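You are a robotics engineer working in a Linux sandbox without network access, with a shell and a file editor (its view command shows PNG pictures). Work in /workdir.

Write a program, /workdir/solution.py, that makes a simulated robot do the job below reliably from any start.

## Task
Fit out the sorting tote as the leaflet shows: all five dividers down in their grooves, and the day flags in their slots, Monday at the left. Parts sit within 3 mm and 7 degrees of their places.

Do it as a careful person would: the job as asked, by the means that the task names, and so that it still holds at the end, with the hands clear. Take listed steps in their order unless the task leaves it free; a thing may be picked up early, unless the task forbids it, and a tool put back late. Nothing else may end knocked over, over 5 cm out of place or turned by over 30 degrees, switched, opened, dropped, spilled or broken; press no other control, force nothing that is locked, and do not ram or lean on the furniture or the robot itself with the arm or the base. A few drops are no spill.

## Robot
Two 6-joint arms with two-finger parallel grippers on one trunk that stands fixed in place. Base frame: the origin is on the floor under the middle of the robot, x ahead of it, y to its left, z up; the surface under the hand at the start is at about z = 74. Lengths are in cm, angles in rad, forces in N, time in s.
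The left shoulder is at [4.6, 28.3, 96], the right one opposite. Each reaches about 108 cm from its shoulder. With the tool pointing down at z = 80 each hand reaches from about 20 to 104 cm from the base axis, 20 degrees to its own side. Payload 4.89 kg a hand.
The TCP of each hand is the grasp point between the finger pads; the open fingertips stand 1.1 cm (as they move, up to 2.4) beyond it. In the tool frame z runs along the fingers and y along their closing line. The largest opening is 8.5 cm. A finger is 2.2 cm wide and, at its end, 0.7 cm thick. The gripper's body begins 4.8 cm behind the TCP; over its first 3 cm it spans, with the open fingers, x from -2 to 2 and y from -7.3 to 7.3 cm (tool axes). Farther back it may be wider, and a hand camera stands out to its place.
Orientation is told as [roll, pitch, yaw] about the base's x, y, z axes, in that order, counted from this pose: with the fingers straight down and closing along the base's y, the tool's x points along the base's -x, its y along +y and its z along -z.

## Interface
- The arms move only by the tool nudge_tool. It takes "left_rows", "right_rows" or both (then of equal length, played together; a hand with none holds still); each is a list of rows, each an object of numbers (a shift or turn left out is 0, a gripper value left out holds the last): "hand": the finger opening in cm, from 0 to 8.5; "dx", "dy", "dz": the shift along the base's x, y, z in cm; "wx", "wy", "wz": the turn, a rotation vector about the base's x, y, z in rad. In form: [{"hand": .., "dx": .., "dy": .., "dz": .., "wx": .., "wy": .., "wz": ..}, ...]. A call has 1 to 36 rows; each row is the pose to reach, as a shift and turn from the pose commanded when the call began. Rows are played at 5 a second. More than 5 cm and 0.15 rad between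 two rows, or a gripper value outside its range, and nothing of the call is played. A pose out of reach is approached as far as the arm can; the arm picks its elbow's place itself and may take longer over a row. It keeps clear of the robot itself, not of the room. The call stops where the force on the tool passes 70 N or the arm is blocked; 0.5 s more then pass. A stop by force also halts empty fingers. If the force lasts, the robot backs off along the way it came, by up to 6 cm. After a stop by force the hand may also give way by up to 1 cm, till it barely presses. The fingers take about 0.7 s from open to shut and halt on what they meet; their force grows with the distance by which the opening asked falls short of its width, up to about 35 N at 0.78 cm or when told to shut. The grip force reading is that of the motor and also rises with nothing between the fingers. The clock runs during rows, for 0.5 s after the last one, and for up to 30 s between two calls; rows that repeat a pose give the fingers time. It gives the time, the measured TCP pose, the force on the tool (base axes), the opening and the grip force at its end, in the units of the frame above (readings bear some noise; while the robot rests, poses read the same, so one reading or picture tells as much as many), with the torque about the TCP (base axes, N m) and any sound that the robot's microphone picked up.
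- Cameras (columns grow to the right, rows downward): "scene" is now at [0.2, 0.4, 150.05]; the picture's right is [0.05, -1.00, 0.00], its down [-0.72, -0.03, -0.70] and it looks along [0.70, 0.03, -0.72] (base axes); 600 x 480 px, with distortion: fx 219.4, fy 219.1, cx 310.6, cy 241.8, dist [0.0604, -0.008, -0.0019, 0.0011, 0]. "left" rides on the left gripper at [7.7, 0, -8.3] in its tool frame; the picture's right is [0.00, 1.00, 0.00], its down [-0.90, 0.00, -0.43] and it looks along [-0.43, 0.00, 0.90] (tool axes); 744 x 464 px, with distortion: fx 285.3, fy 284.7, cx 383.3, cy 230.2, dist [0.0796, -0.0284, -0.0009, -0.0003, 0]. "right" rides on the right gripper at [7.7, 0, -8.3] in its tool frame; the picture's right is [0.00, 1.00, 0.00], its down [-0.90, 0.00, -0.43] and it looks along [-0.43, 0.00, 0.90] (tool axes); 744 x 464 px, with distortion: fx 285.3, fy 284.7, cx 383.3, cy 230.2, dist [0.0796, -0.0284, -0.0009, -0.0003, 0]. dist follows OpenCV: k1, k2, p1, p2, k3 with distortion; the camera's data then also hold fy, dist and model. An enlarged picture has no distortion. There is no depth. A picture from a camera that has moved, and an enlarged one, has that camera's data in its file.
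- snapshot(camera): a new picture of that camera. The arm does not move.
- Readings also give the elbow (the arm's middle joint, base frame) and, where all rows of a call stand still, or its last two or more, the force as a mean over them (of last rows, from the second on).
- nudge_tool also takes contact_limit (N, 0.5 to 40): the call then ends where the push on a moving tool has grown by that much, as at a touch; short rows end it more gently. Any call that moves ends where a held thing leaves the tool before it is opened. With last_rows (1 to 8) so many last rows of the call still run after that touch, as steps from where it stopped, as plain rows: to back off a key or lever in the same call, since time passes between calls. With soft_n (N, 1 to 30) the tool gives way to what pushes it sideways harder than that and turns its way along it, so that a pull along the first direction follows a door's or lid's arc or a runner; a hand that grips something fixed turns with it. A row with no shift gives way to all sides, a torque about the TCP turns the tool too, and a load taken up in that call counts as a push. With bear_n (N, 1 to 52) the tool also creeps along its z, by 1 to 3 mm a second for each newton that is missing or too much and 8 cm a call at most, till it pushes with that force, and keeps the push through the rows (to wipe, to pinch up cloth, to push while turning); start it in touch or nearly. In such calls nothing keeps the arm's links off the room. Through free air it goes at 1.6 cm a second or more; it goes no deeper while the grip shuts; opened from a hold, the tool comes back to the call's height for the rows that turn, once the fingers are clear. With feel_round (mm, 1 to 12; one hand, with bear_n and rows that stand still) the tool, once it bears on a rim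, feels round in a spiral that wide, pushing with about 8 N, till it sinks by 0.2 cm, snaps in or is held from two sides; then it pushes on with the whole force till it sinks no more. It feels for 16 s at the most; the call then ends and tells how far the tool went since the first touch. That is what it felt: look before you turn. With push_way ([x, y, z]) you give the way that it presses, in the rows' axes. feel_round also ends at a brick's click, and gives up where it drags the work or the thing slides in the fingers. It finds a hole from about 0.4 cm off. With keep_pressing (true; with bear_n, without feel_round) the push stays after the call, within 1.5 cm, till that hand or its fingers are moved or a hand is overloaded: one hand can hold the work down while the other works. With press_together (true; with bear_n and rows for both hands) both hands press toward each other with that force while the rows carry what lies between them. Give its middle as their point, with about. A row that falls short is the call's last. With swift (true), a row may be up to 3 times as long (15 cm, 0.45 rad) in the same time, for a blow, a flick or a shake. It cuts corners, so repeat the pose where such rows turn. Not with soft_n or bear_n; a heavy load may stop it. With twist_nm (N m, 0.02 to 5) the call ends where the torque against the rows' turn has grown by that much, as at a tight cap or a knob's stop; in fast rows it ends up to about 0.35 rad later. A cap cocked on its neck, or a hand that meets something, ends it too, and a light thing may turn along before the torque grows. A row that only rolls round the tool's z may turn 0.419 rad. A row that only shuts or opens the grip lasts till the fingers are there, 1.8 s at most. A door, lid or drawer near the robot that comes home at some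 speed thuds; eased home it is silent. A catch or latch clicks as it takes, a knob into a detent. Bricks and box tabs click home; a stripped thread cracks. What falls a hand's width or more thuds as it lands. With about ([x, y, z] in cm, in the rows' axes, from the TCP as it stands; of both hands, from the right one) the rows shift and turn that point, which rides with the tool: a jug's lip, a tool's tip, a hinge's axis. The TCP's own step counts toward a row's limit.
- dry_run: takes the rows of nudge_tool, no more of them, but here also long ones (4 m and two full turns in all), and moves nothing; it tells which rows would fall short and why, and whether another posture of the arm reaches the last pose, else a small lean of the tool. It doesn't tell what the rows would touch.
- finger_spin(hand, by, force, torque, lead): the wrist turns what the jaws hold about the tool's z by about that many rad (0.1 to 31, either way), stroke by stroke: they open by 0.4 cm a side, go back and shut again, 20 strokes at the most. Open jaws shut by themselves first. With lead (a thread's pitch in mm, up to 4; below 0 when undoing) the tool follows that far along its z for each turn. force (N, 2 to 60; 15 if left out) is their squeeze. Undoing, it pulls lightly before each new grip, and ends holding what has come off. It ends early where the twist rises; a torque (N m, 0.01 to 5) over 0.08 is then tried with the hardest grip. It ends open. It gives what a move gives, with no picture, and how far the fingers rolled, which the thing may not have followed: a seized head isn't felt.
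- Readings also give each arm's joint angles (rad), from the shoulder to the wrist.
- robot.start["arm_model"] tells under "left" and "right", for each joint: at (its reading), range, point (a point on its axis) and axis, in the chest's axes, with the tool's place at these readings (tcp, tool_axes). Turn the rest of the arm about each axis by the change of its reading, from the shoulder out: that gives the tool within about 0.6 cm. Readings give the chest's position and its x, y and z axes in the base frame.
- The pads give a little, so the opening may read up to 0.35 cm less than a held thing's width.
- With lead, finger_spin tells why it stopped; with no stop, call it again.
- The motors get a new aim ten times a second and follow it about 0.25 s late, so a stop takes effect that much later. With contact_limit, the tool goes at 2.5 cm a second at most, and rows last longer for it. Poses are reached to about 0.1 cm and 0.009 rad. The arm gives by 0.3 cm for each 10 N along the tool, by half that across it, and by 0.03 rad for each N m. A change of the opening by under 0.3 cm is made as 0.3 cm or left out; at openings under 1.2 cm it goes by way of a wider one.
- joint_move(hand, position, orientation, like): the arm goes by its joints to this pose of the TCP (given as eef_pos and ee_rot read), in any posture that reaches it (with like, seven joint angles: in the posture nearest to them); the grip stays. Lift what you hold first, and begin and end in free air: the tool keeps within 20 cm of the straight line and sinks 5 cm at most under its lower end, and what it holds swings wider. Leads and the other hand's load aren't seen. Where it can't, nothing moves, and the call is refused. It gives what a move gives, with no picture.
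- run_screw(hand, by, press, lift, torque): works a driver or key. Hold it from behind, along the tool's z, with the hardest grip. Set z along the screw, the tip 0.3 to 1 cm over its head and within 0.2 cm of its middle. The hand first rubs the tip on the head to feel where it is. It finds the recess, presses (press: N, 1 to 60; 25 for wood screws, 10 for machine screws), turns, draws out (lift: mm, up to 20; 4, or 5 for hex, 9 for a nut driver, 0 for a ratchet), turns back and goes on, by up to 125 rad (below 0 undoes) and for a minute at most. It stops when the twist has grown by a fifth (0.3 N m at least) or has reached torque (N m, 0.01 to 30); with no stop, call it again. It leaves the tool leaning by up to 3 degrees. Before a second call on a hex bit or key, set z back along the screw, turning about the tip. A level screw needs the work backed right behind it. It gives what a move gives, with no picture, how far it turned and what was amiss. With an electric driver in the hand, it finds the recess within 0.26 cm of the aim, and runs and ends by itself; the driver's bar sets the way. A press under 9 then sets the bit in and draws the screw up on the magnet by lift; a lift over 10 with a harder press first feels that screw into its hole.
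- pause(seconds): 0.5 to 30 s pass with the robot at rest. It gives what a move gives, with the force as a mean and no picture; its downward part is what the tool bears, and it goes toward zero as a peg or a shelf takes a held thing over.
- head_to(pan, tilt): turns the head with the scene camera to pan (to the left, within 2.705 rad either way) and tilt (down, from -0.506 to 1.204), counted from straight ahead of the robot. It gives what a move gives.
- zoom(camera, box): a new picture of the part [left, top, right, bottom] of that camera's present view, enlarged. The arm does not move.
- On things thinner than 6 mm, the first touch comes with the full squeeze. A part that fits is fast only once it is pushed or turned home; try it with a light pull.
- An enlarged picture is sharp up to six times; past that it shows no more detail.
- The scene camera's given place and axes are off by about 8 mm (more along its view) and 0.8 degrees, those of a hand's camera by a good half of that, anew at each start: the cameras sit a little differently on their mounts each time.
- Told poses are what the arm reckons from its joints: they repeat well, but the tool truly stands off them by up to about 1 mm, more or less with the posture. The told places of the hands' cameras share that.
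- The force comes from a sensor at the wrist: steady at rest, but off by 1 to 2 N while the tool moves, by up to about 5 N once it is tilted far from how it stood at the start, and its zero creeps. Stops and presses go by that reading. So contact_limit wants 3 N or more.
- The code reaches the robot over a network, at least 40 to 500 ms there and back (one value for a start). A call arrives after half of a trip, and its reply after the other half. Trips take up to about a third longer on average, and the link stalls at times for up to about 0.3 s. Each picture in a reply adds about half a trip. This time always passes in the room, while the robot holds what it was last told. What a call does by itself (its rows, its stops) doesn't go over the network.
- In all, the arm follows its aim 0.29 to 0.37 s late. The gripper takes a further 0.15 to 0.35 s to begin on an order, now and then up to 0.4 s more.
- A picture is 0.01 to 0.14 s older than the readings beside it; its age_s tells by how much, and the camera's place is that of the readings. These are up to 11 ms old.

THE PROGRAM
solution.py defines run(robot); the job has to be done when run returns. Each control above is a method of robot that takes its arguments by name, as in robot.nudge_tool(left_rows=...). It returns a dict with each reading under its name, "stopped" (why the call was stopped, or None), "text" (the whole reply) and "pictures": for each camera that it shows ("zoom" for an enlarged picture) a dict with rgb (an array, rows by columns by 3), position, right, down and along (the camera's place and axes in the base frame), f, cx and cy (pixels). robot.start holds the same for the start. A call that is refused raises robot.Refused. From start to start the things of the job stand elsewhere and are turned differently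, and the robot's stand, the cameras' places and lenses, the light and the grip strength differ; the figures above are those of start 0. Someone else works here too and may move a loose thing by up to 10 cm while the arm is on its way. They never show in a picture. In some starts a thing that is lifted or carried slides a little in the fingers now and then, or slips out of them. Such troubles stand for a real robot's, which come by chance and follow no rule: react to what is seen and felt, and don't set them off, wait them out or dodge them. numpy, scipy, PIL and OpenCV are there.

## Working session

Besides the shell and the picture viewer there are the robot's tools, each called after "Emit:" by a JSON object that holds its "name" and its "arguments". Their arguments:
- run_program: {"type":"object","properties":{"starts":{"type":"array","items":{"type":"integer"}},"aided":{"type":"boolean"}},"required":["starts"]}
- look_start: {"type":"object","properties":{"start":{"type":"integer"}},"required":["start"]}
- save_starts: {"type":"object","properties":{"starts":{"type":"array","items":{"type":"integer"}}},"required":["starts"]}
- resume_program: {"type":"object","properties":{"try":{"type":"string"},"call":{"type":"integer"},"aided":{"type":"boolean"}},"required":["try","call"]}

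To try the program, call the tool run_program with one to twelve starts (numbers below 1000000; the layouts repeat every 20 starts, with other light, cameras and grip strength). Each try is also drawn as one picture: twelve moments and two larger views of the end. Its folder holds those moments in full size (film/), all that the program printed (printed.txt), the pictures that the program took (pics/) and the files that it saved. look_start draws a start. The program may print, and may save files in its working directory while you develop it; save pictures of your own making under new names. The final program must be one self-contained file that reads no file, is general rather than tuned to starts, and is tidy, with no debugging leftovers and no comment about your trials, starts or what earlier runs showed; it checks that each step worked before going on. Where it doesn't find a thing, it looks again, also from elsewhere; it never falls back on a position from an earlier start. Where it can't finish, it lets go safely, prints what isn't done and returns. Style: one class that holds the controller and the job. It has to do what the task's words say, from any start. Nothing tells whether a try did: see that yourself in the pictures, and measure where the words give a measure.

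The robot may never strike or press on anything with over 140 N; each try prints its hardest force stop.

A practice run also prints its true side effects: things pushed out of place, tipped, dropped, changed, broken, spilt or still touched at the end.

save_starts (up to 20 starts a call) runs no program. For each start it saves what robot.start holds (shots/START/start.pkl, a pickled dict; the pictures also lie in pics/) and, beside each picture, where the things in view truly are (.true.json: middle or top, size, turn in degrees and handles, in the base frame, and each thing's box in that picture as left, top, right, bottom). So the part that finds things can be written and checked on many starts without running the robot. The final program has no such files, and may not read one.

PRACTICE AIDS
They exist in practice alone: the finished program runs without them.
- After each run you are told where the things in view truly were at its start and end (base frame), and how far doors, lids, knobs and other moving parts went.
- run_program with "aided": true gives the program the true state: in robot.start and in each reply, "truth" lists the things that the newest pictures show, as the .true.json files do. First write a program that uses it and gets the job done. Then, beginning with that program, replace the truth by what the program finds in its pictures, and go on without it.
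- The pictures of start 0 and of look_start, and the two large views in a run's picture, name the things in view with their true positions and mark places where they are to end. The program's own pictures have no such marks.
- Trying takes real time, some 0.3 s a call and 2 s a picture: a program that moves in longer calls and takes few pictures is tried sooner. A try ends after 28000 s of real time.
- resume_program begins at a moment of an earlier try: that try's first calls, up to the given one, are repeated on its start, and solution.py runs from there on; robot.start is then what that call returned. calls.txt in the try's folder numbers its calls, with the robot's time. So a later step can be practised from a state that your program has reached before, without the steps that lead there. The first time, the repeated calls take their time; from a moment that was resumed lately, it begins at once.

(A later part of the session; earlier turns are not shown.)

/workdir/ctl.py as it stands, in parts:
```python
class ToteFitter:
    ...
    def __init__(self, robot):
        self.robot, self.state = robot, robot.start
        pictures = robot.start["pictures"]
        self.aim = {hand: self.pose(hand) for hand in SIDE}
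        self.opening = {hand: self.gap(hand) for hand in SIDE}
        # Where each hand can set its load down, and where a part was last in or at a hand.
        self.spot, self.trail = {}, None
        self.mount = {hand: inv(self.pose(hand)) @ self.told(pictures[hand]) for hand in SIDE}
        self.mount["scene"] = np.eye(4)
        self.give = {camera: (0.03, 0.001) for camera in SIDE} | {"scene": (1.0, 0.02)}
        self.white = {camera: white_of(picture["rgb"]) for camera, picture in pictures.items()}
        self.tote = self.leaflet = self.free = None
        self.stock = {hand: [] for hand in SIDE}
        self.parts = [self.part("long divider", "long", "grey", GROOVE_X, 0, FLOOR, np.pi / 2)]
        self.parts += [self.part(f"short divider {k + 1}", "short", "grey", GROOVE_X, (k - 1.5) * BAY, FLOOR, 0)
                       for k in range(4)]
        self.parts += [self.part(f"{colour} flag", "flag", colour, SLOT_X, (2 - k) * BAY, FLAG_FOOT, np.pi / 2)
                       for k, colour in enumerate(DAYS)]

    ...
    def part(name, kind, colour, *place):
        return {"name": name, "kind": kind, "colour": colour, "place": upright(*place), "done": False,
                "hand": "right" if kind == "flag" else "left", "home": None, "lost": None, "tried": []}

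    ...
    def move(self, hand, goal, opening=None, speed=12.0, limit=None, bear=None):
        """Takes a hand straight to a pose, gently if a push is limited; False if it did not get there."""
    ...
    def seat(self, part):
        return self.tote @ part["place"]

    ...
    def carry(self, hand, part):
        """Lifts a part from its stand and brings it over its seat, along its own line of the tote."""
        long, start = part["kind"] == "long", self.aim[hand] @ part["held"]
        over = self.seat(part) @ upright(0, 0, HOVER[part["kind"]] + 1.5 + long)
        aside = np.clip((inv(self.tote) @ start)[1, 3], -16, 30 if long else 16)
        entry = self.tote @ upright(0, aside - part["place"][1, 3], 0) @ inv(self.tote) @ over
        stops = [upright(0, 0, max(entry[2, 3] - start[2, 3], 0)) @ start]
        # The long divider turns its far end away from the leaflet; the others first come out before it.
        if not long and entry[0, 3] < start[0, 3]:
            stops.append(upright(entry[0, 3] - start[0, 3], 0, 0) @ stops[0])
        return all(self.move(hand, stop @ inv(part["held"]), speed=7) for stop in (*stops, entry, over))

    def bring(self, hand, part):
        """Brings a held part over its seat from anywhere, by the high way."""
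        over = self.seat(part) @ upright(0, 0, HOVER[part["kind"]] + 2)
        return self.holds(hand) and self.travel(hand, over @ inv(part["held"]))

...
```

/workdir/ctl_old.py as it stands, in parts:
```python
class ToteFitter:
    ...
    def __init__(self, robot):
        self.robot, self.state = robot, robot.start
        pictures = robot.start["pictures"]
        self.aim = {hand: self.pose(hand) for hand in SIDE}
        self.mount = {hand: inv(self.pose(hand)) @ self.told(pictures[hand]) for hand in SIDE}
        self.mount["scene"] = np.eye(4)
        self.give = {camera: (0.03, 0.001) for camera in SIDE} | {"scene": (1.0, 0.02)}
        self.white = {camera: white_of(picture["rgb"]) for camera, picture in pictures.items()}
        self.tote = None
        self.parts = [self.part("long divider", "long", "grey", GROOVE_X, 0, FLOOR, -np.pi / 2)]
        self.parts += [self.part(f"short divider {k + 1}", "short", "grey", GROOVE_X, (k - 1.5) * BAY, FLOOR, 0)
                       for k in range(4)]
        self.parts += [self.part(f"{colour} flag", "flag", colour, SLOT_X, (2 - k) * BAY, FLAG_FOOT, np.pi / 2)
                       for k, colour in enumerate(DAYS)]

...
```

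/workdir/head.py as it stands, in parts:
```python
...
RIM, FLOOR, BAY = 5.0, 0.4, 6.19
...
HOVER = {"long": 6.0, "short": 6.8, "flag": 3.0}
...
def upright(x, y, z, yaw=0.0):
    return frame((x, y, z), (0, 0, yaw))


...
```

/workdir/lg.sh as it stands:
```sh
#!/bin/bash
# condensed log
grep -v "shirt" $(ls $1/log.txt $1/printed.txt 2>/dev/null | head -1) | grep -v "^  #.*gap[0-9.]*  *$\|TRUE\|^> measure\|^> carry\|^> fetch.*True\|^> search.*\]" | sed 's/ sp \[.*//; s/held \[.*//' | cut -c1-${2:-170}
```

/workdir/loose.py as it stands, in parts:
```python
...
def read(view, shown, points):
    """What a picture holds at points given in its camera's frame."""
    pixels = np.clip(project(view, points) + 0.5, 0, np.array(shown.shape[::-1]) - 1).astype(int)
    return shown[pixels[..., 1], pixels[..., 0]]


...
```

Emit:
{"name": "run_program", "arguments": {"starts": [120,121,122,123,124,125,126,127,128,129]}}

```text
start 120: the program ran to its end; ended at 674 s after 316 calls; force stops 0; side effects: none; picture: runs/016_start120/film.png
truly, at the start (base frame, cm): sorting tote middle [70.7, -1.7, 76.5], turned -91.0 degrees; long divider middle [73.9, 37.3, 77.8], turned -11.0 degrees; short divider middle [73.1, 33.4, 77.8], turned -11.0 degrees; short divider middle [72.3, 29.5, 77.8], turned -11.0 degrees; short divider middle [71.6, 25.6, 77.8], turned -11.0 degrees; short divider middle [70.8, 21.6, 77.8], turned -11.0 degrees; red day flag middle [70.3, -29.2, 77.0], turned -93.0 degrees; orange day flag middle [62.2, -31.8, 77.0], turned -93.0 degrees; yellow day flag middle [70.0, -35.4, 77.0], turned -93.0 degrees; green day flag middle [61.8, -38.0, 77.0], turned -93.0 degrees; purple day flag middle [62.5, -25.6, 77.0], turned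 -93.0 degrees; divider stand middle [72.3, 29.5, 75.2], turned -101.0 degrees; flag stand middle [66.2, -32.0, 75.1], turned -93.0 degrees; return label middle [60.9, -54.5, 81.5], turned -90.0 degrees; label feeder middle [64.9, -54.5, 77.7], turned -90.0 degrees; leaflet middle [90.1, -3.0, 88.2], turned -92.0 degrees
truly, at the end (base frame, cm): sorting tote middle [70.0, -2.0, 76.5], turned -91.0 degrees; long divider middle [69.2, -2.0, 77.4], turned 89.0 degrees; short divider middle [69.2, 7.3, 77.4], turned -1.0 degrees; short divider middle [69.2, 1.1, 77.4], turned -1.0 degrees; short divider middle [69.1, -5.1, 77.4], turned -1.0 degrees; short divider middle [69.0, -11.3, 77.4], turned 0.0 degrees; red day flag middle [77.3, 10.3, 79.7], turned -91.0 degrees; orange day flag middle [77.2, 4.1, 79.7], turned -90.0 degrees; yellow day flag middle [77.2, -2.1, 79.7], turned -90.0 degrees; green day flag middle [77.1, -8.3, 79.7], turned -90.0 degrees; purple day flag middle [77.1, -14.5, 79.7], turned -90.0 degrees; return label middle [60.9, -54.5, 81.5], turned -90.0 degrees; folded orange t-shirt middle [48.3, 57.7, 77.0], turned -89.0 degrees; charger box middle [48.3, -54.5, 75.0], turned -94.0 degrees; folded orange t-shirt middle [48.9, 58.3, 75.0], turned -91.0 degrees; earphone box middle [38.3, -54.5, 74.9], turned -87.0 degrees
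The tote is fitted out.

start 121: the program ran to its end; ended at 603 s after 312 calls; force stops 0; side effects: none; picture: runs/016_start121/film.png
truly, at the start (base frame, cm): sorting tote middle [64.9, 5.1, 76.5], turned -95.0 degrees; long divider middle [77.6, 44.0, 77.8], turned 1.0 degrees; short divider middle [77.7, 40.0, 77.8], turned 1.0 degrees; short divider middle [77.7, 36.0, 77.8], turned 1.0 degrees; short divider middle [77.8, 32.0, 77.8], turned 1.0 degrees; short divider middle [77.8, 28.0, 77.8], turned 1.0 degrees; red day flag middle [61.8, -19.9, 77.0], turned -91.0 degrees; orange day flag middle [53.8, -22.8, 77.0], turned -91.0 degrees; yellow day flag middle [61.7, -26.1, 77.0], turned -91.0 degrees; green day flag middle [53.6, -29.0, 77.0], turned -91.0 degrees; purple day flag middle [53.9, -16.6, 77.0], turned -91.0 degrees; flag stand middle [57.8, -22.9, 75.1], turned -91.0 degrees; divider stand middle [77.7, 36.0, 75.2], turned -89.0 degrees; leaflet middle [85.0, 3.4, 88.2], turned -91.0 degrees; return label middle [55.9, -49.5, 81.5], turned -90.0 degrees; label feeder middle [59.9, -49.5, 77.7], turned -90.0 degrees
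truly, at the end (base frame, cm): sorting tote middle [64.2, 4.9, 76.5], turned -95.0 degrees; long divider middle [63.4, 4.9, 77.4], turned 85.0 degrees; short divider middle [64.2, 14.2, 77.4], turned -5.0 degrees; short divider middle [63.7, 8.0, 77.4], turned -5.0 degrees; short divider middle [62.6, -4.3, 77.4], turned -5.0 degrees; short divider middle [63.1, 1.9, 77.4], turned -5.0 degrees; red day flag middle [72.5, 16.6, 79.7], turned -95.0 degrees; orange day flag middle [72.0, 10.4, 79.7], turned -95.0 degrees; yellow day flag middle [71.4, 4.2, 79.7], turned -95.0 degrees; green day flag middle [70.9, -1.9, 79.7], turned -95.0 degrees; purple day flag middle [70.3, -8.1, 79.7], turned -95.0 degrees; return label middle [55.9, -49.5, 81.5], turned -90.0 degrees; charger box middle [43.3, -49.5, 75.0], turned -94.0 degrees; label feeder middle [59.9, -49.5, 77.7], turned -90.0 degrees; folded orange t-shirt middle [43.4, 62.7, 77.0], turned -89.0 degrees; earphone box middle [33.3, -49.5, 74.9], turned -87.0 degrees
The tote is fitted out.

start 122: the program ran to its end; ended at 745 s after 413 calls; force stops 0; side effects: none; picture: runs/016_start122/film.png
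truly, at the start (base frame, cm): sorting tote middle [62.2, 9.1, 76.5], turned -97.0 degrees; long divider middle [68.8, 49.2, 77.8], turned 1.0 degrees; short divider middle [68.9, 45.2, 77.8], turned 1.0 degrees; short divider middle [69.0, 41.2, 77.8], turned 1.0 degrees; short divider middle [69.1, 37.2, 77.8], turned 1.0 degrees; short divider middle [69.2, 33.2, 77.8], turned 1.0 degrees; red day flag middle [69.8, -19.3, 77.0], turned -94.0 degrees; orange day flag middle [61.6, -21.8, 77.0], turned -94.0 degrees; yellow day flag middle [69.3, -25.5, 77.0], turned -94.0 degrees; green day flag middle [61.1, -28.0, 77.0], turned -94.0 degrees; purple day flag middle [62.0, -15.6, 77.0], turned -94.0 degrees; divider stand middle [69.0, 41.2, 75.2], turned -89.0 degrees; flag stand middle [65.5, -22.1, 75.1], turned -94.0 degrees; leaflet middle [81.7, 8.0, 88.2], turned -90.0 degrees; return label middle [50.9, -44.5, 81.5], turned -90.0 degrees; label feeder middle [54.9, -44.5, 77.7], turned -90.0 degrees
truly, at the end (base frame, cm): sorting tote middle [61.8, 8.9, 76.5], turned -97.0 degrees; long divider middle [61.0, 9.0, 77.4], turned 83.0 degrees; short divider middle [62.1, 18.2, 77.4], turned -7.0 degrees; short divider middle [61.3, 12.1, 77.4], turned -7.0 degrees; short divider middle [60.6, 6.0, 77.4], turned -7.0 degrees; short divider middle [59.9, -0.2, 77.4], turned -7.0 degrees; red day flag middle [70.4, 20.3, 79.7], turned -97.0 degrees; orange day flag middle [69.7, 14.2, 79.7], turned -97.0 degrees; yellow day flag middle [69.0, 8.0, 79.7], turned -97.0 degrees; green day flag middle [68.2, 1.9, 79.7], turned -97.0 degrees; purple day flag middle [67.5, -4.3, 79.7], turned -97.0 degrees; return label middle [50.9, -44.5, 81.5], turned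 -90.0 degrees; label feeder middle [54.9, -44.5, 77.7], turned -90.0 degrees; charger box middle [38.3, -44.5, 75.0], turned -94.0 degrees; brown mailer left inner wall middle [37.3, -57.5, 74.1], turned to 0.0 degrees (shut 90.0, open 0.0); brown mailer left wall top middle [37.3, -61.1, 74.1], turned to 0.0 degrees (shut 90.0, open 0.0)
truly, parts that move: brown mailer left inner wall turns from 90 (shut) to 0 (open) degrees: 0 at the start, 0 to 0 on the way, 0 at the end; brown mailer left wall top turns from 90 (shut) to 0 (open) degrees: 0 at the start, 0 to 0 on the way, 0 at the end
The tote is fitted out.

start 123: the program ran to its end; ended at 734 s after 374 calls; force stops 0; side effects: none; picture: runs/016_start123/film.png
truly, at the start (base frame, cm): sorting tote middle [64.8, -1.2, 76.5], turned -89.0 degrees; long divider middle [70.4, 37.4, 77.8], turned -2.0 degrees; short divider middle [70.2, 33.4, 77.8], turned -2.0 degrees; short divider middle [70.1, 29.4, 77.8], turned -2.0 degrees; short divider middle [69.9, 25.4, 77.8], turned -2.0 degrees; short divider middle [69.8, 21.4, 77.8], turned -2.0 degrees; red day flag middle [65.3, -25.5, 77.0], turned -59.0 degrees; orange day flag middle [60.0, -32.3, 77.0], turned -59.0 degrees; yellow day flag middle [68.5, -30.8, 77.0], turned -59.0 degrees; green day flag middle [63.2, -37.6, 77.0], turned -59.0 degrees; purple day flag middle [56.8, -26.9, 77.0], turned -59.0 degrees; flag stand middle [63.5, -30.2, 75.1], turned -59.0 degrees; return label middle [55.9, -54.5, 81.5], turned -90.0 degrees; label feeder middle [59.9, -54.5, 77.7], turned -90.0 degrees; divider stand middle [70.1, 29.4, 75.2], turned -92.0 degrees; leaflet middle [85.7, -9.9, 88.2], turned -89.0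 degrees
truly, at the end (base frame, cm): sorting tote middle [64.2, -1.4, 76.5], turned -89.0 degrees; long divider middle [63.4, -1.5, 77.4], turned 91.0 degrees; short divider middle [63.3, 1.6, 77.4], turned 1.0 degrees; short divider middle [63.4, -4.6, 77.4], turned 1.0 degrees; short divider middle [63.1, 7.9, 77.4], turned 1.0 degrees; short divider middle [63.6, -10.7, 77.4], turned 1.0 degrees; red day flag middle [71.1, 11.1, 79.7], turned -88.0 degrees; orange day flag middle [71.3, 5.0, 79.7], turned -89.0 degrees; yellow day flag middle [71.4, -1.2, 79.7], turned -89.0 degrees; green day flag middle [71.5, -7.4, 79.7], turned -89.0 degrees; purple day flag middle [71.7, -13.6, 79.7], turned -89.0 degrees; return label middle [55.9, -54.5, 81.5], turned -90.0 degrees; folded orange t-shirt middle [43.3, 57.7, 77.0], turned -89.0 degrees; charger box middle [43.3, -54.5, 75.0], turned -94.0 degrees; label feeder middle [59.9, -54.5, 77.7], turned -90.0 degrees; folded orange t-shirt middle [43.9, 58.3, 75.0], turned -91.0 degrees
The tote is fitted out.

start 124: the program ran to its end; ended at 617 s after 307 calls; force stops 0; side effects: none; picture: runs/016_start124/film.png
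truly, at the start (base frame, cm): sorting tote middle [58.7, 3.0, 76.5], turned -84.0 degrees; long divider middle [64.3, 43.0, 77.8], turned -8.0 degrees; short divider middle [63.8, 39.0, 77.8], turned -8.0 degrees; short divider middle [63.2, 35.1, 77.8], turned -8.0 degrees; short divider middle [62.7, 31.1, 77.8], turned -8.0 degrees; short divider middle [62.2, 27.1, 77.8], turned -8.0 degrees; red day flag middle [67.8, -24.4, 77.0], turned -88.0 degrees; orange day flag middle [59.9, -27.8, 77.0], turned -88.0 degrees; yellow day flag middle [68.0, -30.6, 77.0], turned -88.0 degrees; green day flag middle [60.2, -34.0, 77.0], turned -88.0 degrees; purple day flag middle [59.7, -21.6, 77.0], turned -88.0 degrees; flag stand middle [63.9, -27.6, 75.1], turned -88.0 degrees; divider stand middle [63.2, 35.1, 75.2], turned -98.0 degrees; leaflet middle [79.0, 0.6, 88.2], turned -91.0 degrees; return label middle [50.9, -49.5, 81.5], turned -90.0 degrees; label feeder middle [54.9, -49.5, 77.7], turned -90.0 degrees
truly, at the end (base frame, cm): sorting tote middle [58.1, 2.7, 76.5], turned -84.0 degrees; long divider middle [57.3, 2.6, 77.4], turned 96.0 degrees; short divider middle [56.3, 11.9, 77.4], turned 6.0 degrees; short divider middle [57.6, -0.5, 77.4], turned 6.0 degrees; short divider middle [58.2, -6.6, 77.4], turned 6.0 degrees; short divider middle [57.0, 5.7, 77.4], turned 6.0 degrees; red day flag middle [64.0, 15.7, 79.7], turned -84.0 degrees; orange day flag middle [64.6, 9.6, 79.7], turned -84.0 degrees; yellow day flag middle [65.3, 3.5, 79.7], turned -84.0 degrees; green day flag middle [65.9, -2.7, 79.7], turned -84.0 degrees; purple day flag middle [66.5, -8.9, 79.7], turned -84.0 degrees; return label middle [50.9, -49.5, 81.5], turned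 -90.0 degrees; label feeder middle [54.9, -49.5, 77.7], turned -90.0 degrees; charger box middle [38.3, -49.5, 75.0], turned -94.0 degrees; folded orange t-shirt middle [38.4, 62.7, 77.0], turned -89.0 degrees; divider stand middle [63.2, 35.1, 75.2], turned -98.0 degrees
The tote is fitted out.

start 125: the program ran to its end; ended at 704 s after 310 calls; force stops 0; side effects: none; picture: runs/016_start125/film.png
truly, at the start (base frame, cm): sorting tote middle [56.3, 5.7, 76.5], turned -87.0 degrees; long divider middle [66.1, 44.6, 77.8], turned -5.0 degrees; short divider middle [65.8, 40.6, 77.8], turned -5.0 degrees; short divider middle [65.4, 36.6, 77.8], turned -5.0 degrees; short divider middle [65.0, 32.6, 77.8], turned -5.0 degrees; short divider middle [64.6, 28.6, 77.8], turned -5.0 degrees; red day flag middle [61.3, -21.1, 77.0], turned -59.0 degrees; orange day flag middle [56.0, -27.9, 77.0], turned -59.0 degrees; yellow day flag middle [64.5, -26.4, 77.0], turned -59.0 degrees; green day flag middle [59.2, -33.2, 77.0], turned -59.0 degrees; purple day flag middle [52.8, -22.5, 77.0], turned -59.0 degrees; divider stand middle [65.4, 36.6, 75.2], turned -95.0 degrees; flag stand middle [59.4, -25.8, 75.1], turned -59.0 degrees; leaflet middle [79.9, -4.2, 88.2], turned -85.0 degrees; return label middle [50.9, -49.5, 81.5], turned -90.0 degrees; label feeder middle [54.9, -49.5, 77.7], turned -90.0 degrees
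truly, at the end (base frame, cm): sorting tote middle [55.5, 5.4, 76.5], turned -87.0 degrees; long divider middle [54.7, 5.4, 77.4], turned 93.0 degrees; short divider middle [54.3, 14.7, 77.4], turned 2.0 degrees; short divider middle [54.6, 8.5, 77.4], turned 3.0 degrees; short divider middle [54.9, 2.3, 77.4], turned 3.0 degrees; short divider middle [55.2, -3.9, 77.4], turned 3.0 degrees; red day flag middle [62.2, 18.1, 79.7], turned -87.0 degrees; orange day flag middle [62.4, 11.9, 79.7], turned -87.0 degrees; yellow day flag middle [62.8, 5.8, 79.7], turned -87.0 degrees; green day flag middle [63.0, -0.4, 79.7], turned -87.0 degrees; purple day flag middle [63.3, -6.7, 79.7], turned -87.0 degrees; return label middle [50.9, -49.5, 81.5], turned -90.0 degrees; label feeder middle [54.9, -49.5, 77.7], turned -90.0 degrees; charger box middle [38.3, -49.5, 75.0], turned -94.0 degrees; folded orange t-shirt middle [38.4, 62.7, 77.0], turned -89.0 degrees; folded orange t-shirt middle [38.9, 63.2, 75.0], turned -91.0 degrees
truly, parts that move: brown mailer left inner wall turns from 90 (shut) to 0 (open) degrees: 0 at the start, 0 to 0 on the way, 0 at the end
The tote is fitted out.

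start 126: the program ran to its end; ended at 598 s after 314 calls; force stops 0; side effects: none; picture: runs/016_start126/film.png
truly, at the start (base frame, cm): sorting tote middle [68.3, -11.3, 76.5], turned -98.0 degrees; long divider middle [73.1, 27.5, 77.8], turned 0.0 degrees; short divider middle [73.1, 23.5, 77.8], turned 0.0 degrees; short divider middle [73.1, 19.5, 77.8], turned 0.0 degrees; short divider middle [73.1, 15.5, 77.8], turned 0.0 degrees; short divider middle [73.0, 11.5, 77.8], turned 0.0 degrees; red day flag middle [75.6, -35.6, 77.0], turned -71.0 degrees; orange day flag middle [69.1, -41.2, 77.0], turned -71.0 degrees; yellow day flag middle [77.6, -41.5, 77.0], turned -71.0 degrees; green day flag middle [71.1, -47.0, 77.0], turned -71.0 degrees; purple day flag middle [67.0, -35.4, 77.0], turned -71.0 degrees; divider stand middle [73.1, 19.5, 75.2], turned -90.0 degrees; flag stand middle [72.8, -39.9, 75.1], turned -71.0 degrees; return label middle [60.9, -64.5, 81.5], turned -90.0 degrees; leaflet middle [91.0, -10.7, 88.2], turned -90.0 degrees; label feeder middle [64.9, -64.5, 77.7], turned -90.0 degrees
truly, at the end (base frame, cm): sorting tote middle [67.6, -11.4, 76.5], turned -98.0 degrees; long divider middle [66.8, -11.3, 77.4], turned 82.0 degrees; short divider middle [68.1, -2.1, 77.4], turned -8.0 degrees; short divider middle [67.2, -8.2, 77.4], turned -8.0 degrees; short divider middle [66.3, -14.4, 77.4], turned -8.0 degrees; short divider middle [65.4, -20.5, 77.4], turned -8.0 degrees; red day flag middle [76.5, -0.2, 79.7], turned -98.0 degrees; orange day flag middle [75.6, -6.3, 79.7], turned -98.0 degrees; yellow day flag middle [74.7, -12.4, 79.7], turned -99.0 degrees; green day flag middle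 [73.8, -18.6, 79.7], turned -99.0 degrees; purple day flag middle [73.0, -24.7, 79.7], turned -98.0 degrees; folded orange t-shirt middle [48.3, 47.7, 77.0], turned -89.0 degrees; folded orange t-shirt middle [48.9, 48.3, 75.0], turned -91.0 degrees; return label middle [60.9, -64.5, 81.5], turned -90.0 degrees; charger box middle [48.3, -64.5, 75.0], turned -94.0 degrees; earphone box middle [38.3, -64.5, 74.9], turned -87.0 degrees
The tote is fitted out.

start 127: the program ran to its end; ended at 602 s after 319 calls; force stops 0; side effects: none; picture: runs/016_start127/film.png
truly, at the start (base frame, cm): sorting tote middle [68.9, -4.6, 76.5], turned -104.0 degrees; long divider middle [75.2, 35.0, 77.8], turned 0.0 degrees; short divider middle [75.2, 31.0, 77.8], turned 0.0 degrees; short divider middle [75.2, 27.0, 77.8], turned 0.0 degrees; short divider middle [75.1, 23.0, 77.8], turned 0.0 degrees; short divider middle [75.1, 19.0, 77.8], turned 0.0 degrees; red day flag middle [79.5, -31.1, 77.0], turned -94.0 degrees; orange day flag middle [71.3, -33.6, 77.0], turned -94.0 degrees; yellow day flag middle [79.1, -37.3, 77.0], turned -94.0 degrees; green day flag middle [70.9, -39.8, 77.0], turned -94.0 degrees; purple day flag middle [71.7, -27.4, 77.0], turned -94.0 degrees; divider stand middle [75.2, 27.0, 75.2], turned -90.0 degrees; return label middle [60.9, -59.5, 81.5], turned -90.0 degrees; flag stand middle [75.3, -33.9, 75.1], turned -94.0 degrees; charger box middle [48.3, -59.5, 75.0], turned -94.0 degrees; label feeder middle [64.9, -59.5, 77.7], turned -90.0 degrees
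truly, at the end (base frame, cm): sorting tote middle [68.4, -4.7, 76.5], turned -103.0 degrees; long divider middle [67.6, -4.5, 77.4], turned 77.0 degrees; short divider middle [66.9, -7.5, 77.4], turned -13.0 degrees; short divider middle [65.4, -13.5, 77.4], turned -13.0 degrees; short divider middle [69.8, 4.6, 77.4], turned -14.0 degrees; short divider middle [68.3, -1.5, 77.4], turned -14.0 degrees; red day flag middle [78.3, 5.7, 79.7], turned -104.0 degrees; orange day flag middle [76.8, -0.3, 79.7], turned -104.0 degrees; yellow day flag middle [75.4, -6.3, 79.7], turned -104.0 degrees; green day flag middle [73.9, -12.4, 79.7], turned -103.0 degrees; purple day flag middle [72.5, -18.4, 79.7], turned -104.0 degrees; folded orange t-shirt middle [48.4, 52.7, 77.0], turned -89.0 degrees; folded orange t-shirt middle [48.9, 53.2, 75.0], turned -91.0 degrees; return label middle [60.9, -59.5, 81.5], turned -90.0 degrees; charger box middle [48.3, -59.5, 75.0], turned -94.0 degrees; earphone box middle [38.3, -59.5, 74.9], turned -87.0 degrees
The tote is fitted out.

start 128: the program ran to its end; ended at 651 s after 330 calls; force stops 0; side effects: none; picture: runs/016_start128/film.png
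truly, at the start (base frame, cm): sorting tote middle [64.9, -6.6, 76.5], turned -92.0 degrees; long divider middle [68.3, 29.3, 77.8], turned -1.0 degrees; short divider middle [68.2, 25.3, 77.8], turned -1.0 degrees; short divider middle [68.1, 21.3, 77.8], turned -1.0 degrees; short divider middle [68.0, 17.3, 77.8], turned -1.0 degrees; short divider middle [67.9, 13.3, 77.8], turned -1.0 degrees; red day flag middle [64.7, -34.3, 77.0], turned -95.0 degrees; orange day flag middle [56.5, -36.7, 77.0], turned -95.0 degrees; yellow day flag middle [64.2, -40.5, 77.0], turned -95.0 degrees; green day flag middle [56.0, -42.9, 77.0], turned -95.0 degrees; purple day flag middle [57.0, -30.6, 77.0], turned -95.0 degrees; flag stand middle [60.5, -37.1, 75.1], turned -95.0 degrees; return label middle [55.9, -59.5, 81.5], turned -90.0 degrees; divider stand middle [68.1, 21.3, 75.2], turned -91.0 degrees; label feeder middle [59.9, -59.5, 77.7], turned -90.0 degrees; leaflet middle [85.9, -0.4, 88.2], turned -91.0 degrees
truly, at the end (base frame, cm): sorting tote middle [64.2, -6.7, 76.5], turned -92.0 degrees; long divider middle [63.4, -6.7, 77.4], turned 88.0 degrees; short divider middle [63.3, -9.8, 77.4], turned -2.0 degrees; short divider middle [63.1, -16.0, 77.4], turned -2.0 degrees; short divider middle [63.6, 2.6, 77.4], turned -2.0 degrees; short divider middle [63.4, -3.6, 77.4], turned -2.0 degrees; red day flag middle [71.7, 5.4, 79.7], turned -92.0 degrees; orange day flag middle [71.6, -0.8, 79.7], turned -91.0 degrees; yellow day flag middle [71.4, -6.9, 79.7], turned -91.0 degrees; green day flag middle [71.2, -13.2, 79.7], turned -91.0 degrees; purple day flag middle [71.0, -19.4, 79.7], turned -92.0 degrees; return label middle [55.9, -59.5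, 81.5], turned -90.0 degrees; folded orange t-shirt middle [43.3, 52.7, 77.0], turned -89.0 degrees; folded orange t-shirt middle [43.9, 53.3, 75.0], turned -91.0 degrees; label feeder middle [59.9, -59.5, 77.7], turned -90.0 degrees; charger box middle [43.3, -59.5, 75.0], turned -94.0 degrees
The tote is fitted out.

start 129: the program ran to its end; ended at 575 s after 305 calls; force stops 0; side effects: none; picture: runs/016_start129/film.png
truly, at the start (base frame, cm): sorting tote middle [59.5, 5.1, 76.5], turned -81.0 degrees; long divider middle [67.8, 44.6, 77.8], turned -4.0 degrees; short divider middle [67.6, 40.6, 77.8], turned -4.0 degrees; short divider middle [67.3, 36.6, 77.8], turned -4.0 degrees; short divider middle [67.0, 32.6, 77.8], turned -4.0 degrees; short divider middle [66.8, 28.6, 77.8], turned -4.0 degrees; red day flag middle [61.2, -23.1, 77.0], turned -110.0 degrees; orange day flag middle [52.6, -23.3, 77.0], turned -110.0 degrees; yellow day flag middle [59.1, -29.0, 77.0], turned -110.0 degrees; green day flag middle [50.5, -29.2, 77.0], turned -110.0 degrees; purple day flag middle [54.7, -17.5, 77.0], turned -110.0 degrees; divider stand middle [67.3, 36.6, 75.2], turned -94.0 degrees; flag stand middle [56.3, -24.7, 75.1], turned -110.0 degrees; leaflet middle [81.7, 3.0, 88.2], turned -90.0 degrees; return label middle [50.9, -49.5, 81.5], turned -90.0 degrees; label feeder middle [54.9, -49.5, 77.7], turned -90.0 degrees
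truly, at the end (base frame, cm): sorting tote middle [58.8, 4.8, 76.5], turned -81.0 degrees; long divider middle [58.0, 4.7, 77.4], turned 99.0 degrees; short divider middle [56.5, 13.8, 77.4], turned 9.0 degrees; short divider middle [57.5, 7.7, 77.4], turned 9.0 degrees; short divider middle [59.5, -4.5, 77.4], turned 9.0 degrees; short divider middle [58.5, 1.6, 77.4], turned 9.0 degrees; red day flag middle [63.9, 18.2, 79.7], turned -81.0 degrees; orange day flag middle [64.9, 12.1, 79.7], turned -81.0 degrees; yellow day flag middle [65.9, 6.0, 79.7], turned -80.0 degrees; green day flag middle [66.9, -0.1, 79.7], turned -80.0 degrees; purple day flag middle [67.9, -6.2, 79.7], turned -81.0 degrees; return label middle [50.9, -49.5, 81.5], turned -90.0 degrees; label feeder middle [54.9, -49.5, 77.7], turned -90.0 degrees; charger box middle [38.3, -49.5, 75.0], turned -94.0 degrees; folded orange t-shirt middle [38.4, 62.7, 77.0], turned -89.0 degrees; folded orange t-shirt middle [38.9, 63.2, 75.0], turned -91.0 degrees
The tote is fitted out.
```

```bash
cd /workdir; cp solution.py clean_016.py; ls runs/016_start122 runs/015_start12 | head -40; grep -n "def carry" -A16 ctl_old.py; ./lg.sh runs/015_start12 200 | sed -n 20,60p
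```

```text
runs/015_start12:
calls.txt
film
film.png
fits.pkl
log.txt
pics
printed.txt
solution.py

runs/016_start122:
calls.txt
film
film.png
pics
printed.txt
solution.py
220:    def carry(self, hand, part):
221-        """Lifts a held part and brings it over its seat, along its own line of the tote."""
222-        kind, start = part["kind"], self.aim[hand] @ part["held"]
223-        over = self.tote @ part["place"] @ upright(0, 0, HOVER[kind] + 1.5)
224-        aside = np.clip((inv(self.tote) @ start)[1, 3], -16, 16)
225-        entry = self.tote @ upright(0, aside - part["place"][1, 3], 0) @ inv(self.tote) @ over
226-        if kind == "long":
227-            entry = upright(-8, 0, 1) @ over
228-        lifted = upright(0, 0, max(entry[2, 3] - start[2, 3], 0)) @ start
229-        lane = upright(min(entry[0, 3] - start[0, 3], 0), 0, 0) @ lifted
230-        for pose, speed in ((lifted, 6), (lane, 8), (entry, 8), (over, 8)):
231-            if not self.put(hand, part, inv(self.tote @ part["place"]) @ pose, speed):
232-                return False
233-        return self.holds(hand)
234-
235-    def put(self, hand, part, pose, speed, limit=None):
236-        """Moves a held part to a pose in the frame of its seat."""
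 fit9 [12, 13] long grey [85.55 39.39 74.80 | 0.000 0.000 -1.545] d[0.00 0.00 0.00 | 0.000 0.000 -0.000] seen 0 share 0.00 span 0.0
 fit10 [12, 13] long grey [59.22 40.18 74.79 | -0.002 0.000 -0.073] d[-0.14 0.16 -0.01 | -0.002 0.000 -0.004] seen 283 share 0.27 span 0.7
 fit11 [12, 13] long grey [66.19 39.67 74.80 | -0.002 0.000 -0.073] d[0.67 0.13 -0.00 | -0.002 0.000 -0.004] seen 256 share 0.31 span 0.6
 fit12 [12, 13] long grey [73.24 39.15 74.80 | -0.003 0.001 -0.072] d[1.54 0.11 0.00 | -0.003 0.001 -0.003] seen 336 share 0.56 span 0.5
 fit13 [13, 14] long grey [58.77 44.19 74.82 | -0.000 -0.001 -0.072] d[-0.18 0.04 0.02 | -0.000 -0.001 -0.003] seen 599 share 0.59 span 0.9
 fit14 [13, 14] long grey [65.05 43.75 74.80 | 0.000 0.000 -0.072] d[-0.07 0.04 -0.00 | 0.000 0.000 -0.002] seen 777 share 0.82 span 1.0
 fit15 [13, 14] long grey [71.38 43.30 74.79 | -0.001 -0.000 -0.072] d[0.09 0.02 -0.01 | -0.001 -0.000 -0.003] seen 492 share 0.67 span 0.8
 fit16 [13, 14] long grey [92.67 54.03 74.80 | 0.000 0.000 -1.519] d[0.00 0.00 0.00 | 0.000 0.000 -0.000] seen 0 share 0.00 span 0.0
 fit17 [13, 14] long grey [92.99 47.85 74.80 | 0.000 0.000 -1.519] d[0.00 0.00 0.00 | 0.000 0.000 -0.000] seen 0 share 0.00 span 0.0
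 fit18 [13, 14] long grey [93.31 41.66 74.80 | 0.000 0.000 -1.519] d[0.00 0.00 0.00 | 0.000 0.000 -0.000] seen 0 share 0.00 span 0.0
 fit19 [13, 14] long grey [91.12 53.98 74.80 | 0.000 0.000 -1.441] d[0.00 0.00 0.00 | 0.000 0.000 0.000] seen 0 share 0.00 span 0.0
 fit20 [13, 14] long grey [91.92 47.85 74.80 | 0.000 0.000 -1.441] d[0.00 0.00 0.00 | 0.000 0.000 0.000] seen 0 share 0.00 span 0.0
 fit21 [13, 14] long grey [92.72 41.71 74.80 | 0.000 0.000 -1.441] d[-0.00 0.00 0.00 | 0.000 0.000 0.000] seen 0 share 0.00 span 0.0
 fit22 [13, 14] long grey [89.10 56.55 74.80 | 0.000 0.000 -1.351] d[-0.00 0.00 0.00 | 0.000 0.000 -0.000] seen 0 share 0.00 span 0.0
 fit23 [13, 14] long grey [90.45 50.51 74.80 | 0.000 0.000 -1.351] d[0.00 0.00 0.00 | 0.000 0.000 -0.000] seen 0 share 0.00 span 0.0
 fit24 [13, 14] long grey [91.80 44.47 74.80 | 0.000 0.000 -1.351] d[0.00 0.00 0.00 | 0.000 0.000 -0.000] seen 0 share 0.00 span 0.0
 fit25 [13, 14] long grey [66.54 64.73 74.80 | 0.000 0.000 -0.056] d[-0.00 0.00 0.00 | 0.000 0.000 0.000] seen 0 share 0.00 span 0.0
 fit26 [13, 14] long grey [72.72 64.38 74.80 | 0.000 0.000 -0.056] d[0.00 0.00 0.00 | 0.000 0.000 0.000] seen 0 share 0.00 span 0.0
 fit27 [13, 14] long grey [78.90 64.03 74.80 | 0.000 0.000 -0.056] d[-0.00 0.00 0.00 | 0.000 0.000 0.000] seen 0 share 0.00 span 0.0
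 fit28 [13, 14] short grey [64.24 31.75 74.80 | 0.002 0.002 -0.071] d[-0.35 0.02 0.00 | 0.002 0.002 -0.026] seen 507 share 0.90 span 1.0
 fit29 [13, 14] short grey [64.77 39.77 74.81 | -0.003 0.001 -0.071] d[-0.09 0.05 0.01 | -0.003 0.001 0.032] seen 434 share 0.78 span 1.0
 fit30 [13, 14] short grey [64.51 35.77 74.82 | 0.002 0.001 -0.071] d[-0.21 0.05 0.02 | 0.002 0.001 -0.026] seen 448 share 0.81 span 1.0
 fit31 [13, 14] short grey [73.45 43.15 74.80 | -0.000 -0.000 -0.072] d[-0.35 0.09 -0.00 | -0.000 -0.000 -0.026] seen 264 share 0.66 span 1.0
 fit32 [13, 14] short grey [56.61 44.36 74.81 | 0.000 0.001 -0.071] d[0.55 0.03 0.01 | 0.000 0.001 0.033] seen 381 share 0.64 span 1.0
 fit33 [13, 14] long grey [58.77 44.19 74.82 | -0.000 -0.001 -0.072] d[-0.18 0.04 0.02 | -0.000 -0.001 -0.003] seen 599 share 0.59 span 0.9
 fit34 [13, 14] long grey [65.05 43.75 74.80 | 0.000 0.000 -0.072] d[-0.07 0.04 -0.00 | 0.000 0.000 -0.002] seen 777 share 0.82 span 1.0
 fit35 [13, 14] long grey [71.38 43.30 74.79 | -0.001 -0.000 -0.072] d[0.09 0.02 -0.01 | -0.001 -0.000 -0.003] seen 492 share 0.67 span 0.8
 fit36 [13, 14] long grey [92.67 54.03 74.80 | 0.000 0.000 -1.519] d[0.00 0.00 0.00 | 0.000 0.000 -0.000] seen 0 share 0.00 span 0.0
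 fit37 [13, 14] long grey [92.99 47.85 74.80 | 0.000 0.000 -1.519] d[0.00 0.00 0.00 | 0.000 0.000 -0.000] seen 0 share 0.00 span 0.0
 fit38 [13, 14] long grey [93.31 41.66 74.80 | 0.000 0.000 -1.519] d[0.00 0.00 0.00 | 0.000 0.000 -0.000] seen 0 share 0.00 span 0.0
 fit39 [13, 14] long grey [91.12 53.98 74.80 | 0.000 0.000 -1.441] d[0.00 0.00 0.00 | 0.000 0.000 0.000] seen 0 share 0.00 span 0.0
 fit40 [13, 14] long grey [91.92 47.85 74.80 | 0.000 0.000 -1.441] d[0.00 0.00 0.00 | 0.000 0.000 0.000] seen 0 share 0.00 span 0.0
 fit41 [13, 14] long grey [92.72 41.71 74.80 | 0.000 0.000 -1.441] d[-0.00 0.00 0.00 | 0.000 0.000 0.000] seen 0 share 0.00 span 0.0
 fit42 [13, 14] long grey [89.10 56.55 74.80 | 0.000 0.000 -1.351] d[-0.00 0.00 0.00 | 0.000 0.000 -0.000] seen 0 share 0.00 span 0.0
 fit43 [13, 14] long grey [90.45 50.51 74.80 | 0.000 0.000 -1.351] d[0.00 0.00 0.00 | 0.000 0.000 -0.000] seen 0 share 0.00 span 0.0
 fit44 [13, 14] long grey [91.80 44.47 74.80 | 0.000 0.000 -1.351] d[0.00 0.00 0.00 | 0.000 0.000 -0.000] seen 0 share 0.00 span 0.0
 fit45 [13, 14] long grey [66.54 64.73 74.80 | 0.000 0.000 -0.056] d[-0.00 0.00 0.00 | 0.000 0.000 0.000] seen 0 share 0.00 span 0.0
 fit46 [13, 14] long grey [72.72 64.38 74.80 | 0.000 0.000 -0.056] d[0.00 0.00 0.00 | 0.000 0.000 0.000] seen 0 share 0.00 span 0.0
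 fit47 [13, 14] long grey [78.90 64.03 74.80 | 0.000 0.000 -0.056] d[-0.00 0.00 0.00 | 0.000 0.000 0.000] seen 0 share 0.00 span 0.0
 fit48 [15] long grey [65.04 43.77 74.82 | -0.002 -0.000 -0.072] d[-0.01 0.02 0.02 | -0.002 -0.000 -0.001] seen 433 share 0.97 span 0.8
> take long divider = True 
```

View /workdir/runs/016_start122/film.png

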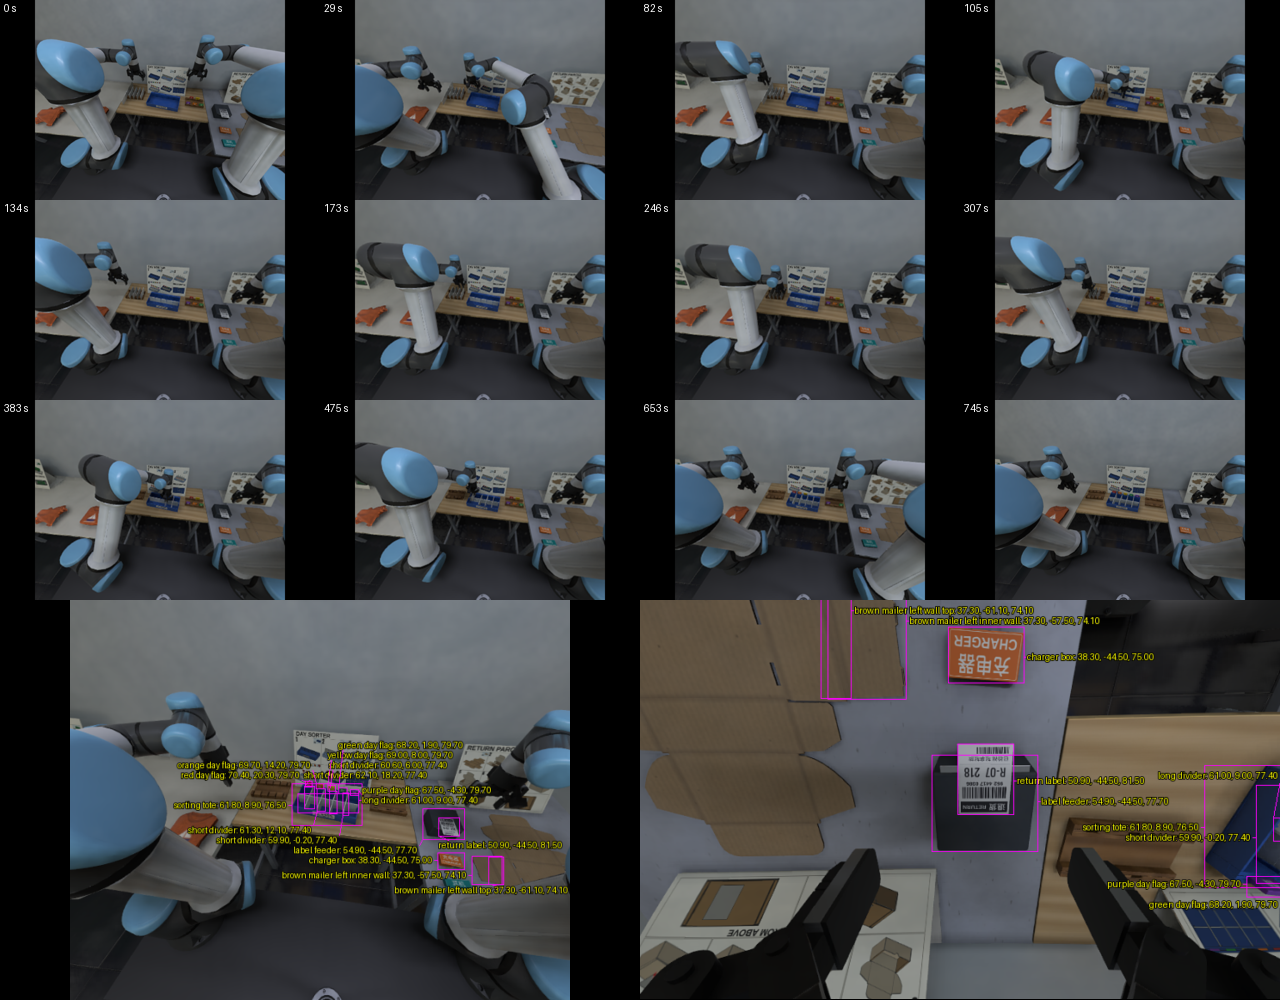

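```bash
cd /workdir; head -5 runs/016_start122/calls.txt | cut -c1-300; for d in runs/016_*; do echo $d $(grep -c -i "left the\|slip" $d/calls.txt); done; grep -n -i "stop" runs/016_start122/calls.txt | cut -c1-200 | head -20; grep -n "def carry" -A16 runs/015_start12/solution.py
```

```text
1 2.8 s nudge_tool
2 6.7 s nudge_tool
3 6.8 s zoom
4 11.8 s nudge_tool
5 12.0 s snapshot
runs/016_start120 0
runs/016_start121 0
runs/016_start122 0
runs/016_start123 0
runs/016_start124 0
runs/016_start125 0
runs/016_start126 0
runs/016_start127 0
runs/016_start128 0
runs/016_start129 0
988:    def carry(self, hand, part):
989-        """Lifts a part from its stand and brings it over its seat, along its own line of the tote."""
990-        kind, start = part["kind"], self.aim[hand] @ part["held"]
991-        over = self.seat(part) @ upright(0, 0, HOVER[kind] + 1.5)
992-        aside = np.clip((inv(self.tote) @ start)[1, 3], -16, 16)
993-        entry = self.tote @ upright(0, aside - part["place"][1, 3], 0) @ inv(self.tote) @ over
994-        if kind == "long":
995-            entry = upright(-8, 0, 1) @ over
996-        lifted = upright(0, 0, max(entry[2, 3] - start[2, 3], 0)) @ start
997-        lane = upright(min(entry[0, 3] - start[0, 3], 0), 0, 0) @ lifted
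998-        return all(self.put(hand, part, inv(self.seat(part)) @ pose, speed)
999-                   for pose, speed in ((lifted, 6), (lane, 8), (entry, 8), (over, 8)))
1000-
1001-    def bring(self, hand, part):
1002-        """Brings a held part over its seat from anywhere, by the high way."""
1003-        over = self.seat(part) @ upright(0, 0, HOVER[part["kind"]] + 2)
1004-        return self.holds(hand) and self.travel(hand, over @ inv(part["held"]))
```

```bash
cd /workdir; for s in 122 123 128 129; do echo $s; awk '{c=substr($4,1,1); printf "%s", (c=="n"?".":c)} NR%100==0{print ""}' runs/016_start$s/calls.txt; echo; done; ls runs/016_start122/pics | grep png | tr '\n' ' ' | cut -c1-2500
```

```text
122
..z.s.s.s.s.s.z.s.s.s.s.s..s.s.s.s.......szz..............s.s.s......z.s.s.s.s.z.s.s.s......z.s.s.s.
s.z.s.s.s......z.s.s.s.s.z.s.s.s........szz..............s.s.s.......z.s.s.s.s.z.s.s.s........szz...
.....szz..............s.s.s........szz..............s.s.s........szz...............s.s.s........szz.
.........s.s.s.......szz..........s.s.s........szz..........s.s.s.......szz..........s.s.s.......szz
..........sz.
123
..z.s.s.s.s.s.z.s.s.s.s.s..s.s.s.......szz..............s.s.s........szz....szz..............s.s.s..
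....z.s.s.s.s.z.s.s.s........szz..............s.s.s........szz..............s.s.s........z.s.s.s.s.z
.z.z.z.z.zd.................szz...............s.s.s.......szz..........s.s.s.......szz..........s.s.
s.......szz..........s.s.s.......szz..........s.s.s.......szz..........sz.
128
..z.s.s.s.s.s.z.s.s.s.s.s..s.s.s.......szz..............s.s.s........szz..............s.s.s........s
zz..............s.s.s........szz..............s.s.s.s......z.s.s.s.s.z.s.s.s........szz.............
..s.s.s.......szz..........s.s.s.......szz..........s.s.s.......szz..........s.s.s.......szz........
..s.s.s.......szz..........sz.
129
..z.s.s.s.s.s.z.s.s.s.s.s..s.s.s.......szz..............s.s.s........szz..............s.s.s........s
zz..............s.s.s........szz..............s.s.s........szz...............s.s.s.......szz........
..s.s.s.......szz..........s.s.s.......szz..........s.s.s.......szz..........s.s.s.......szz........
..sz.
000_left.png 000_right.png 000_scene.png 004_zoom.png 007_right.png 009_right.png 012_right.png 014_right.png 017_right.png 020_zoom.png 022_left.png 025_left.png 027_left.png 030_left.png 032_left.png 036_left.png 038_left.png 041_left.png 044_left.png 055_left.png 056_zoom.png 057_zoom.png 076_left.png 079_left.png 081_left.png 090_zoom.png 092_left.png 094_left.png 096_left.png 099_left.png 101_zoom.png 103_left.png 105_left.png 108_left.png 116_zoom.png 118_left.png 120_left.png 122_left.png 125_left.png 127_zoom.png 129_left.png 131_left.png 134_left.png 142_zoom.png 144_left.png 146_left.png 148_left.png 150_left.png 153_zoom.png 155_left.png 157_left.png 159_left.png 170_left.png 171_zoom.png 172_zoom.png 189_left.png 191_left.png 193_left.png 202_zoom.png 204_left.png 206_left.png 208_left.png 210_left.png 212_zoom.png 215_left.png 217_left.png 219_left.png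 229_left.png 230_zoom.png 231_zoom.png 241_left.png 242_zoom.png 243_zoom.png 259_left.png 261_left.png 264_left.png 273_left.png 274_zoom.png 275_zoom.png 292_left.png 294_left.png 296_left.png 306_left.png 307_zoom.png 308_zoom.png 325_right.png 327_right.png 329_right.png 339_right.png 340_zoom.png 341_zoom.png 353_right.png 355_right.png 357_right.png 365_right.png 366_zoom.png 368_zoom.png 379_right.png 381_right.png 383_right.png 393_right.png 394_zoom.png 395_zoom.png 407_right.png 409_right.png 411_right.png 419_right.png 420_zoom.png 421_zoom.png 433_right.png 435_right.png 437_right.png 445_right.png 446_zoom.png 447_zoom.png 459_right.png 460_zoom.png 
```

```bash
cd /workdir; python3 - <<'E'
s=open('ctl.py').read()
old=s[s.index("        long, start = part[\"kind\"] == \"long\""):s.index("    def bring(")]
new='''        kind, start = part["kind"], self.aim[hand] @ part["held"]
        over = self.seat(part) @ upright(0, 0, HOVER[kind] + 1.5)
        aside = np.clip((inv(self.tote) @ start)[1, 3], -16, 16)
        entry = self.tote @ upright(0, aside - part["place"][1, 3], 0) @ inv(self.tote) @ over
        if kind == "long":
            entry = upright(0, 26, 1) @ over
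        # Each part comes out before the leaflet first, and only then turns and moves sideways.
        lifted = upright(0, 0, max(entry[2, 3] - start[2, 3], 0)) @ start
        lane = upright(min(entry[0, 3] - start[0, 3], 0), 0, 0) @ lifted
        return all(self.move(hand, stop @ inv(part["held"]), speed=7) for stop in (lifted, lane, entry, over))

'''
s=s.replace(old,new).replace('GROOVE_X, 0, FLOOR, np.pi / 2)]','GROOVE_X, 0, FLOOR, -np.pi / 2)]')
open('ctl.py','w').write(s)
E
python3 t_sl.py 015_start3:0 015_start7:1 015_start16:0 015_start3:1
```

```text
015_start3:0 0.5 None
015_start7:1 0.4 None
015_start16:0 0.7 (array([0.  , 0.  , 2.66]), array([-8.86,  4.63,  0.  ]), np.float64(0.0), np.float64(0.0))
015_start3:1 0.4 (array([0. , 0. , 2.6]), array([-4.5 ,  0.14,  0.  ]), np.float64(1.5), np.float64(1.5))
```

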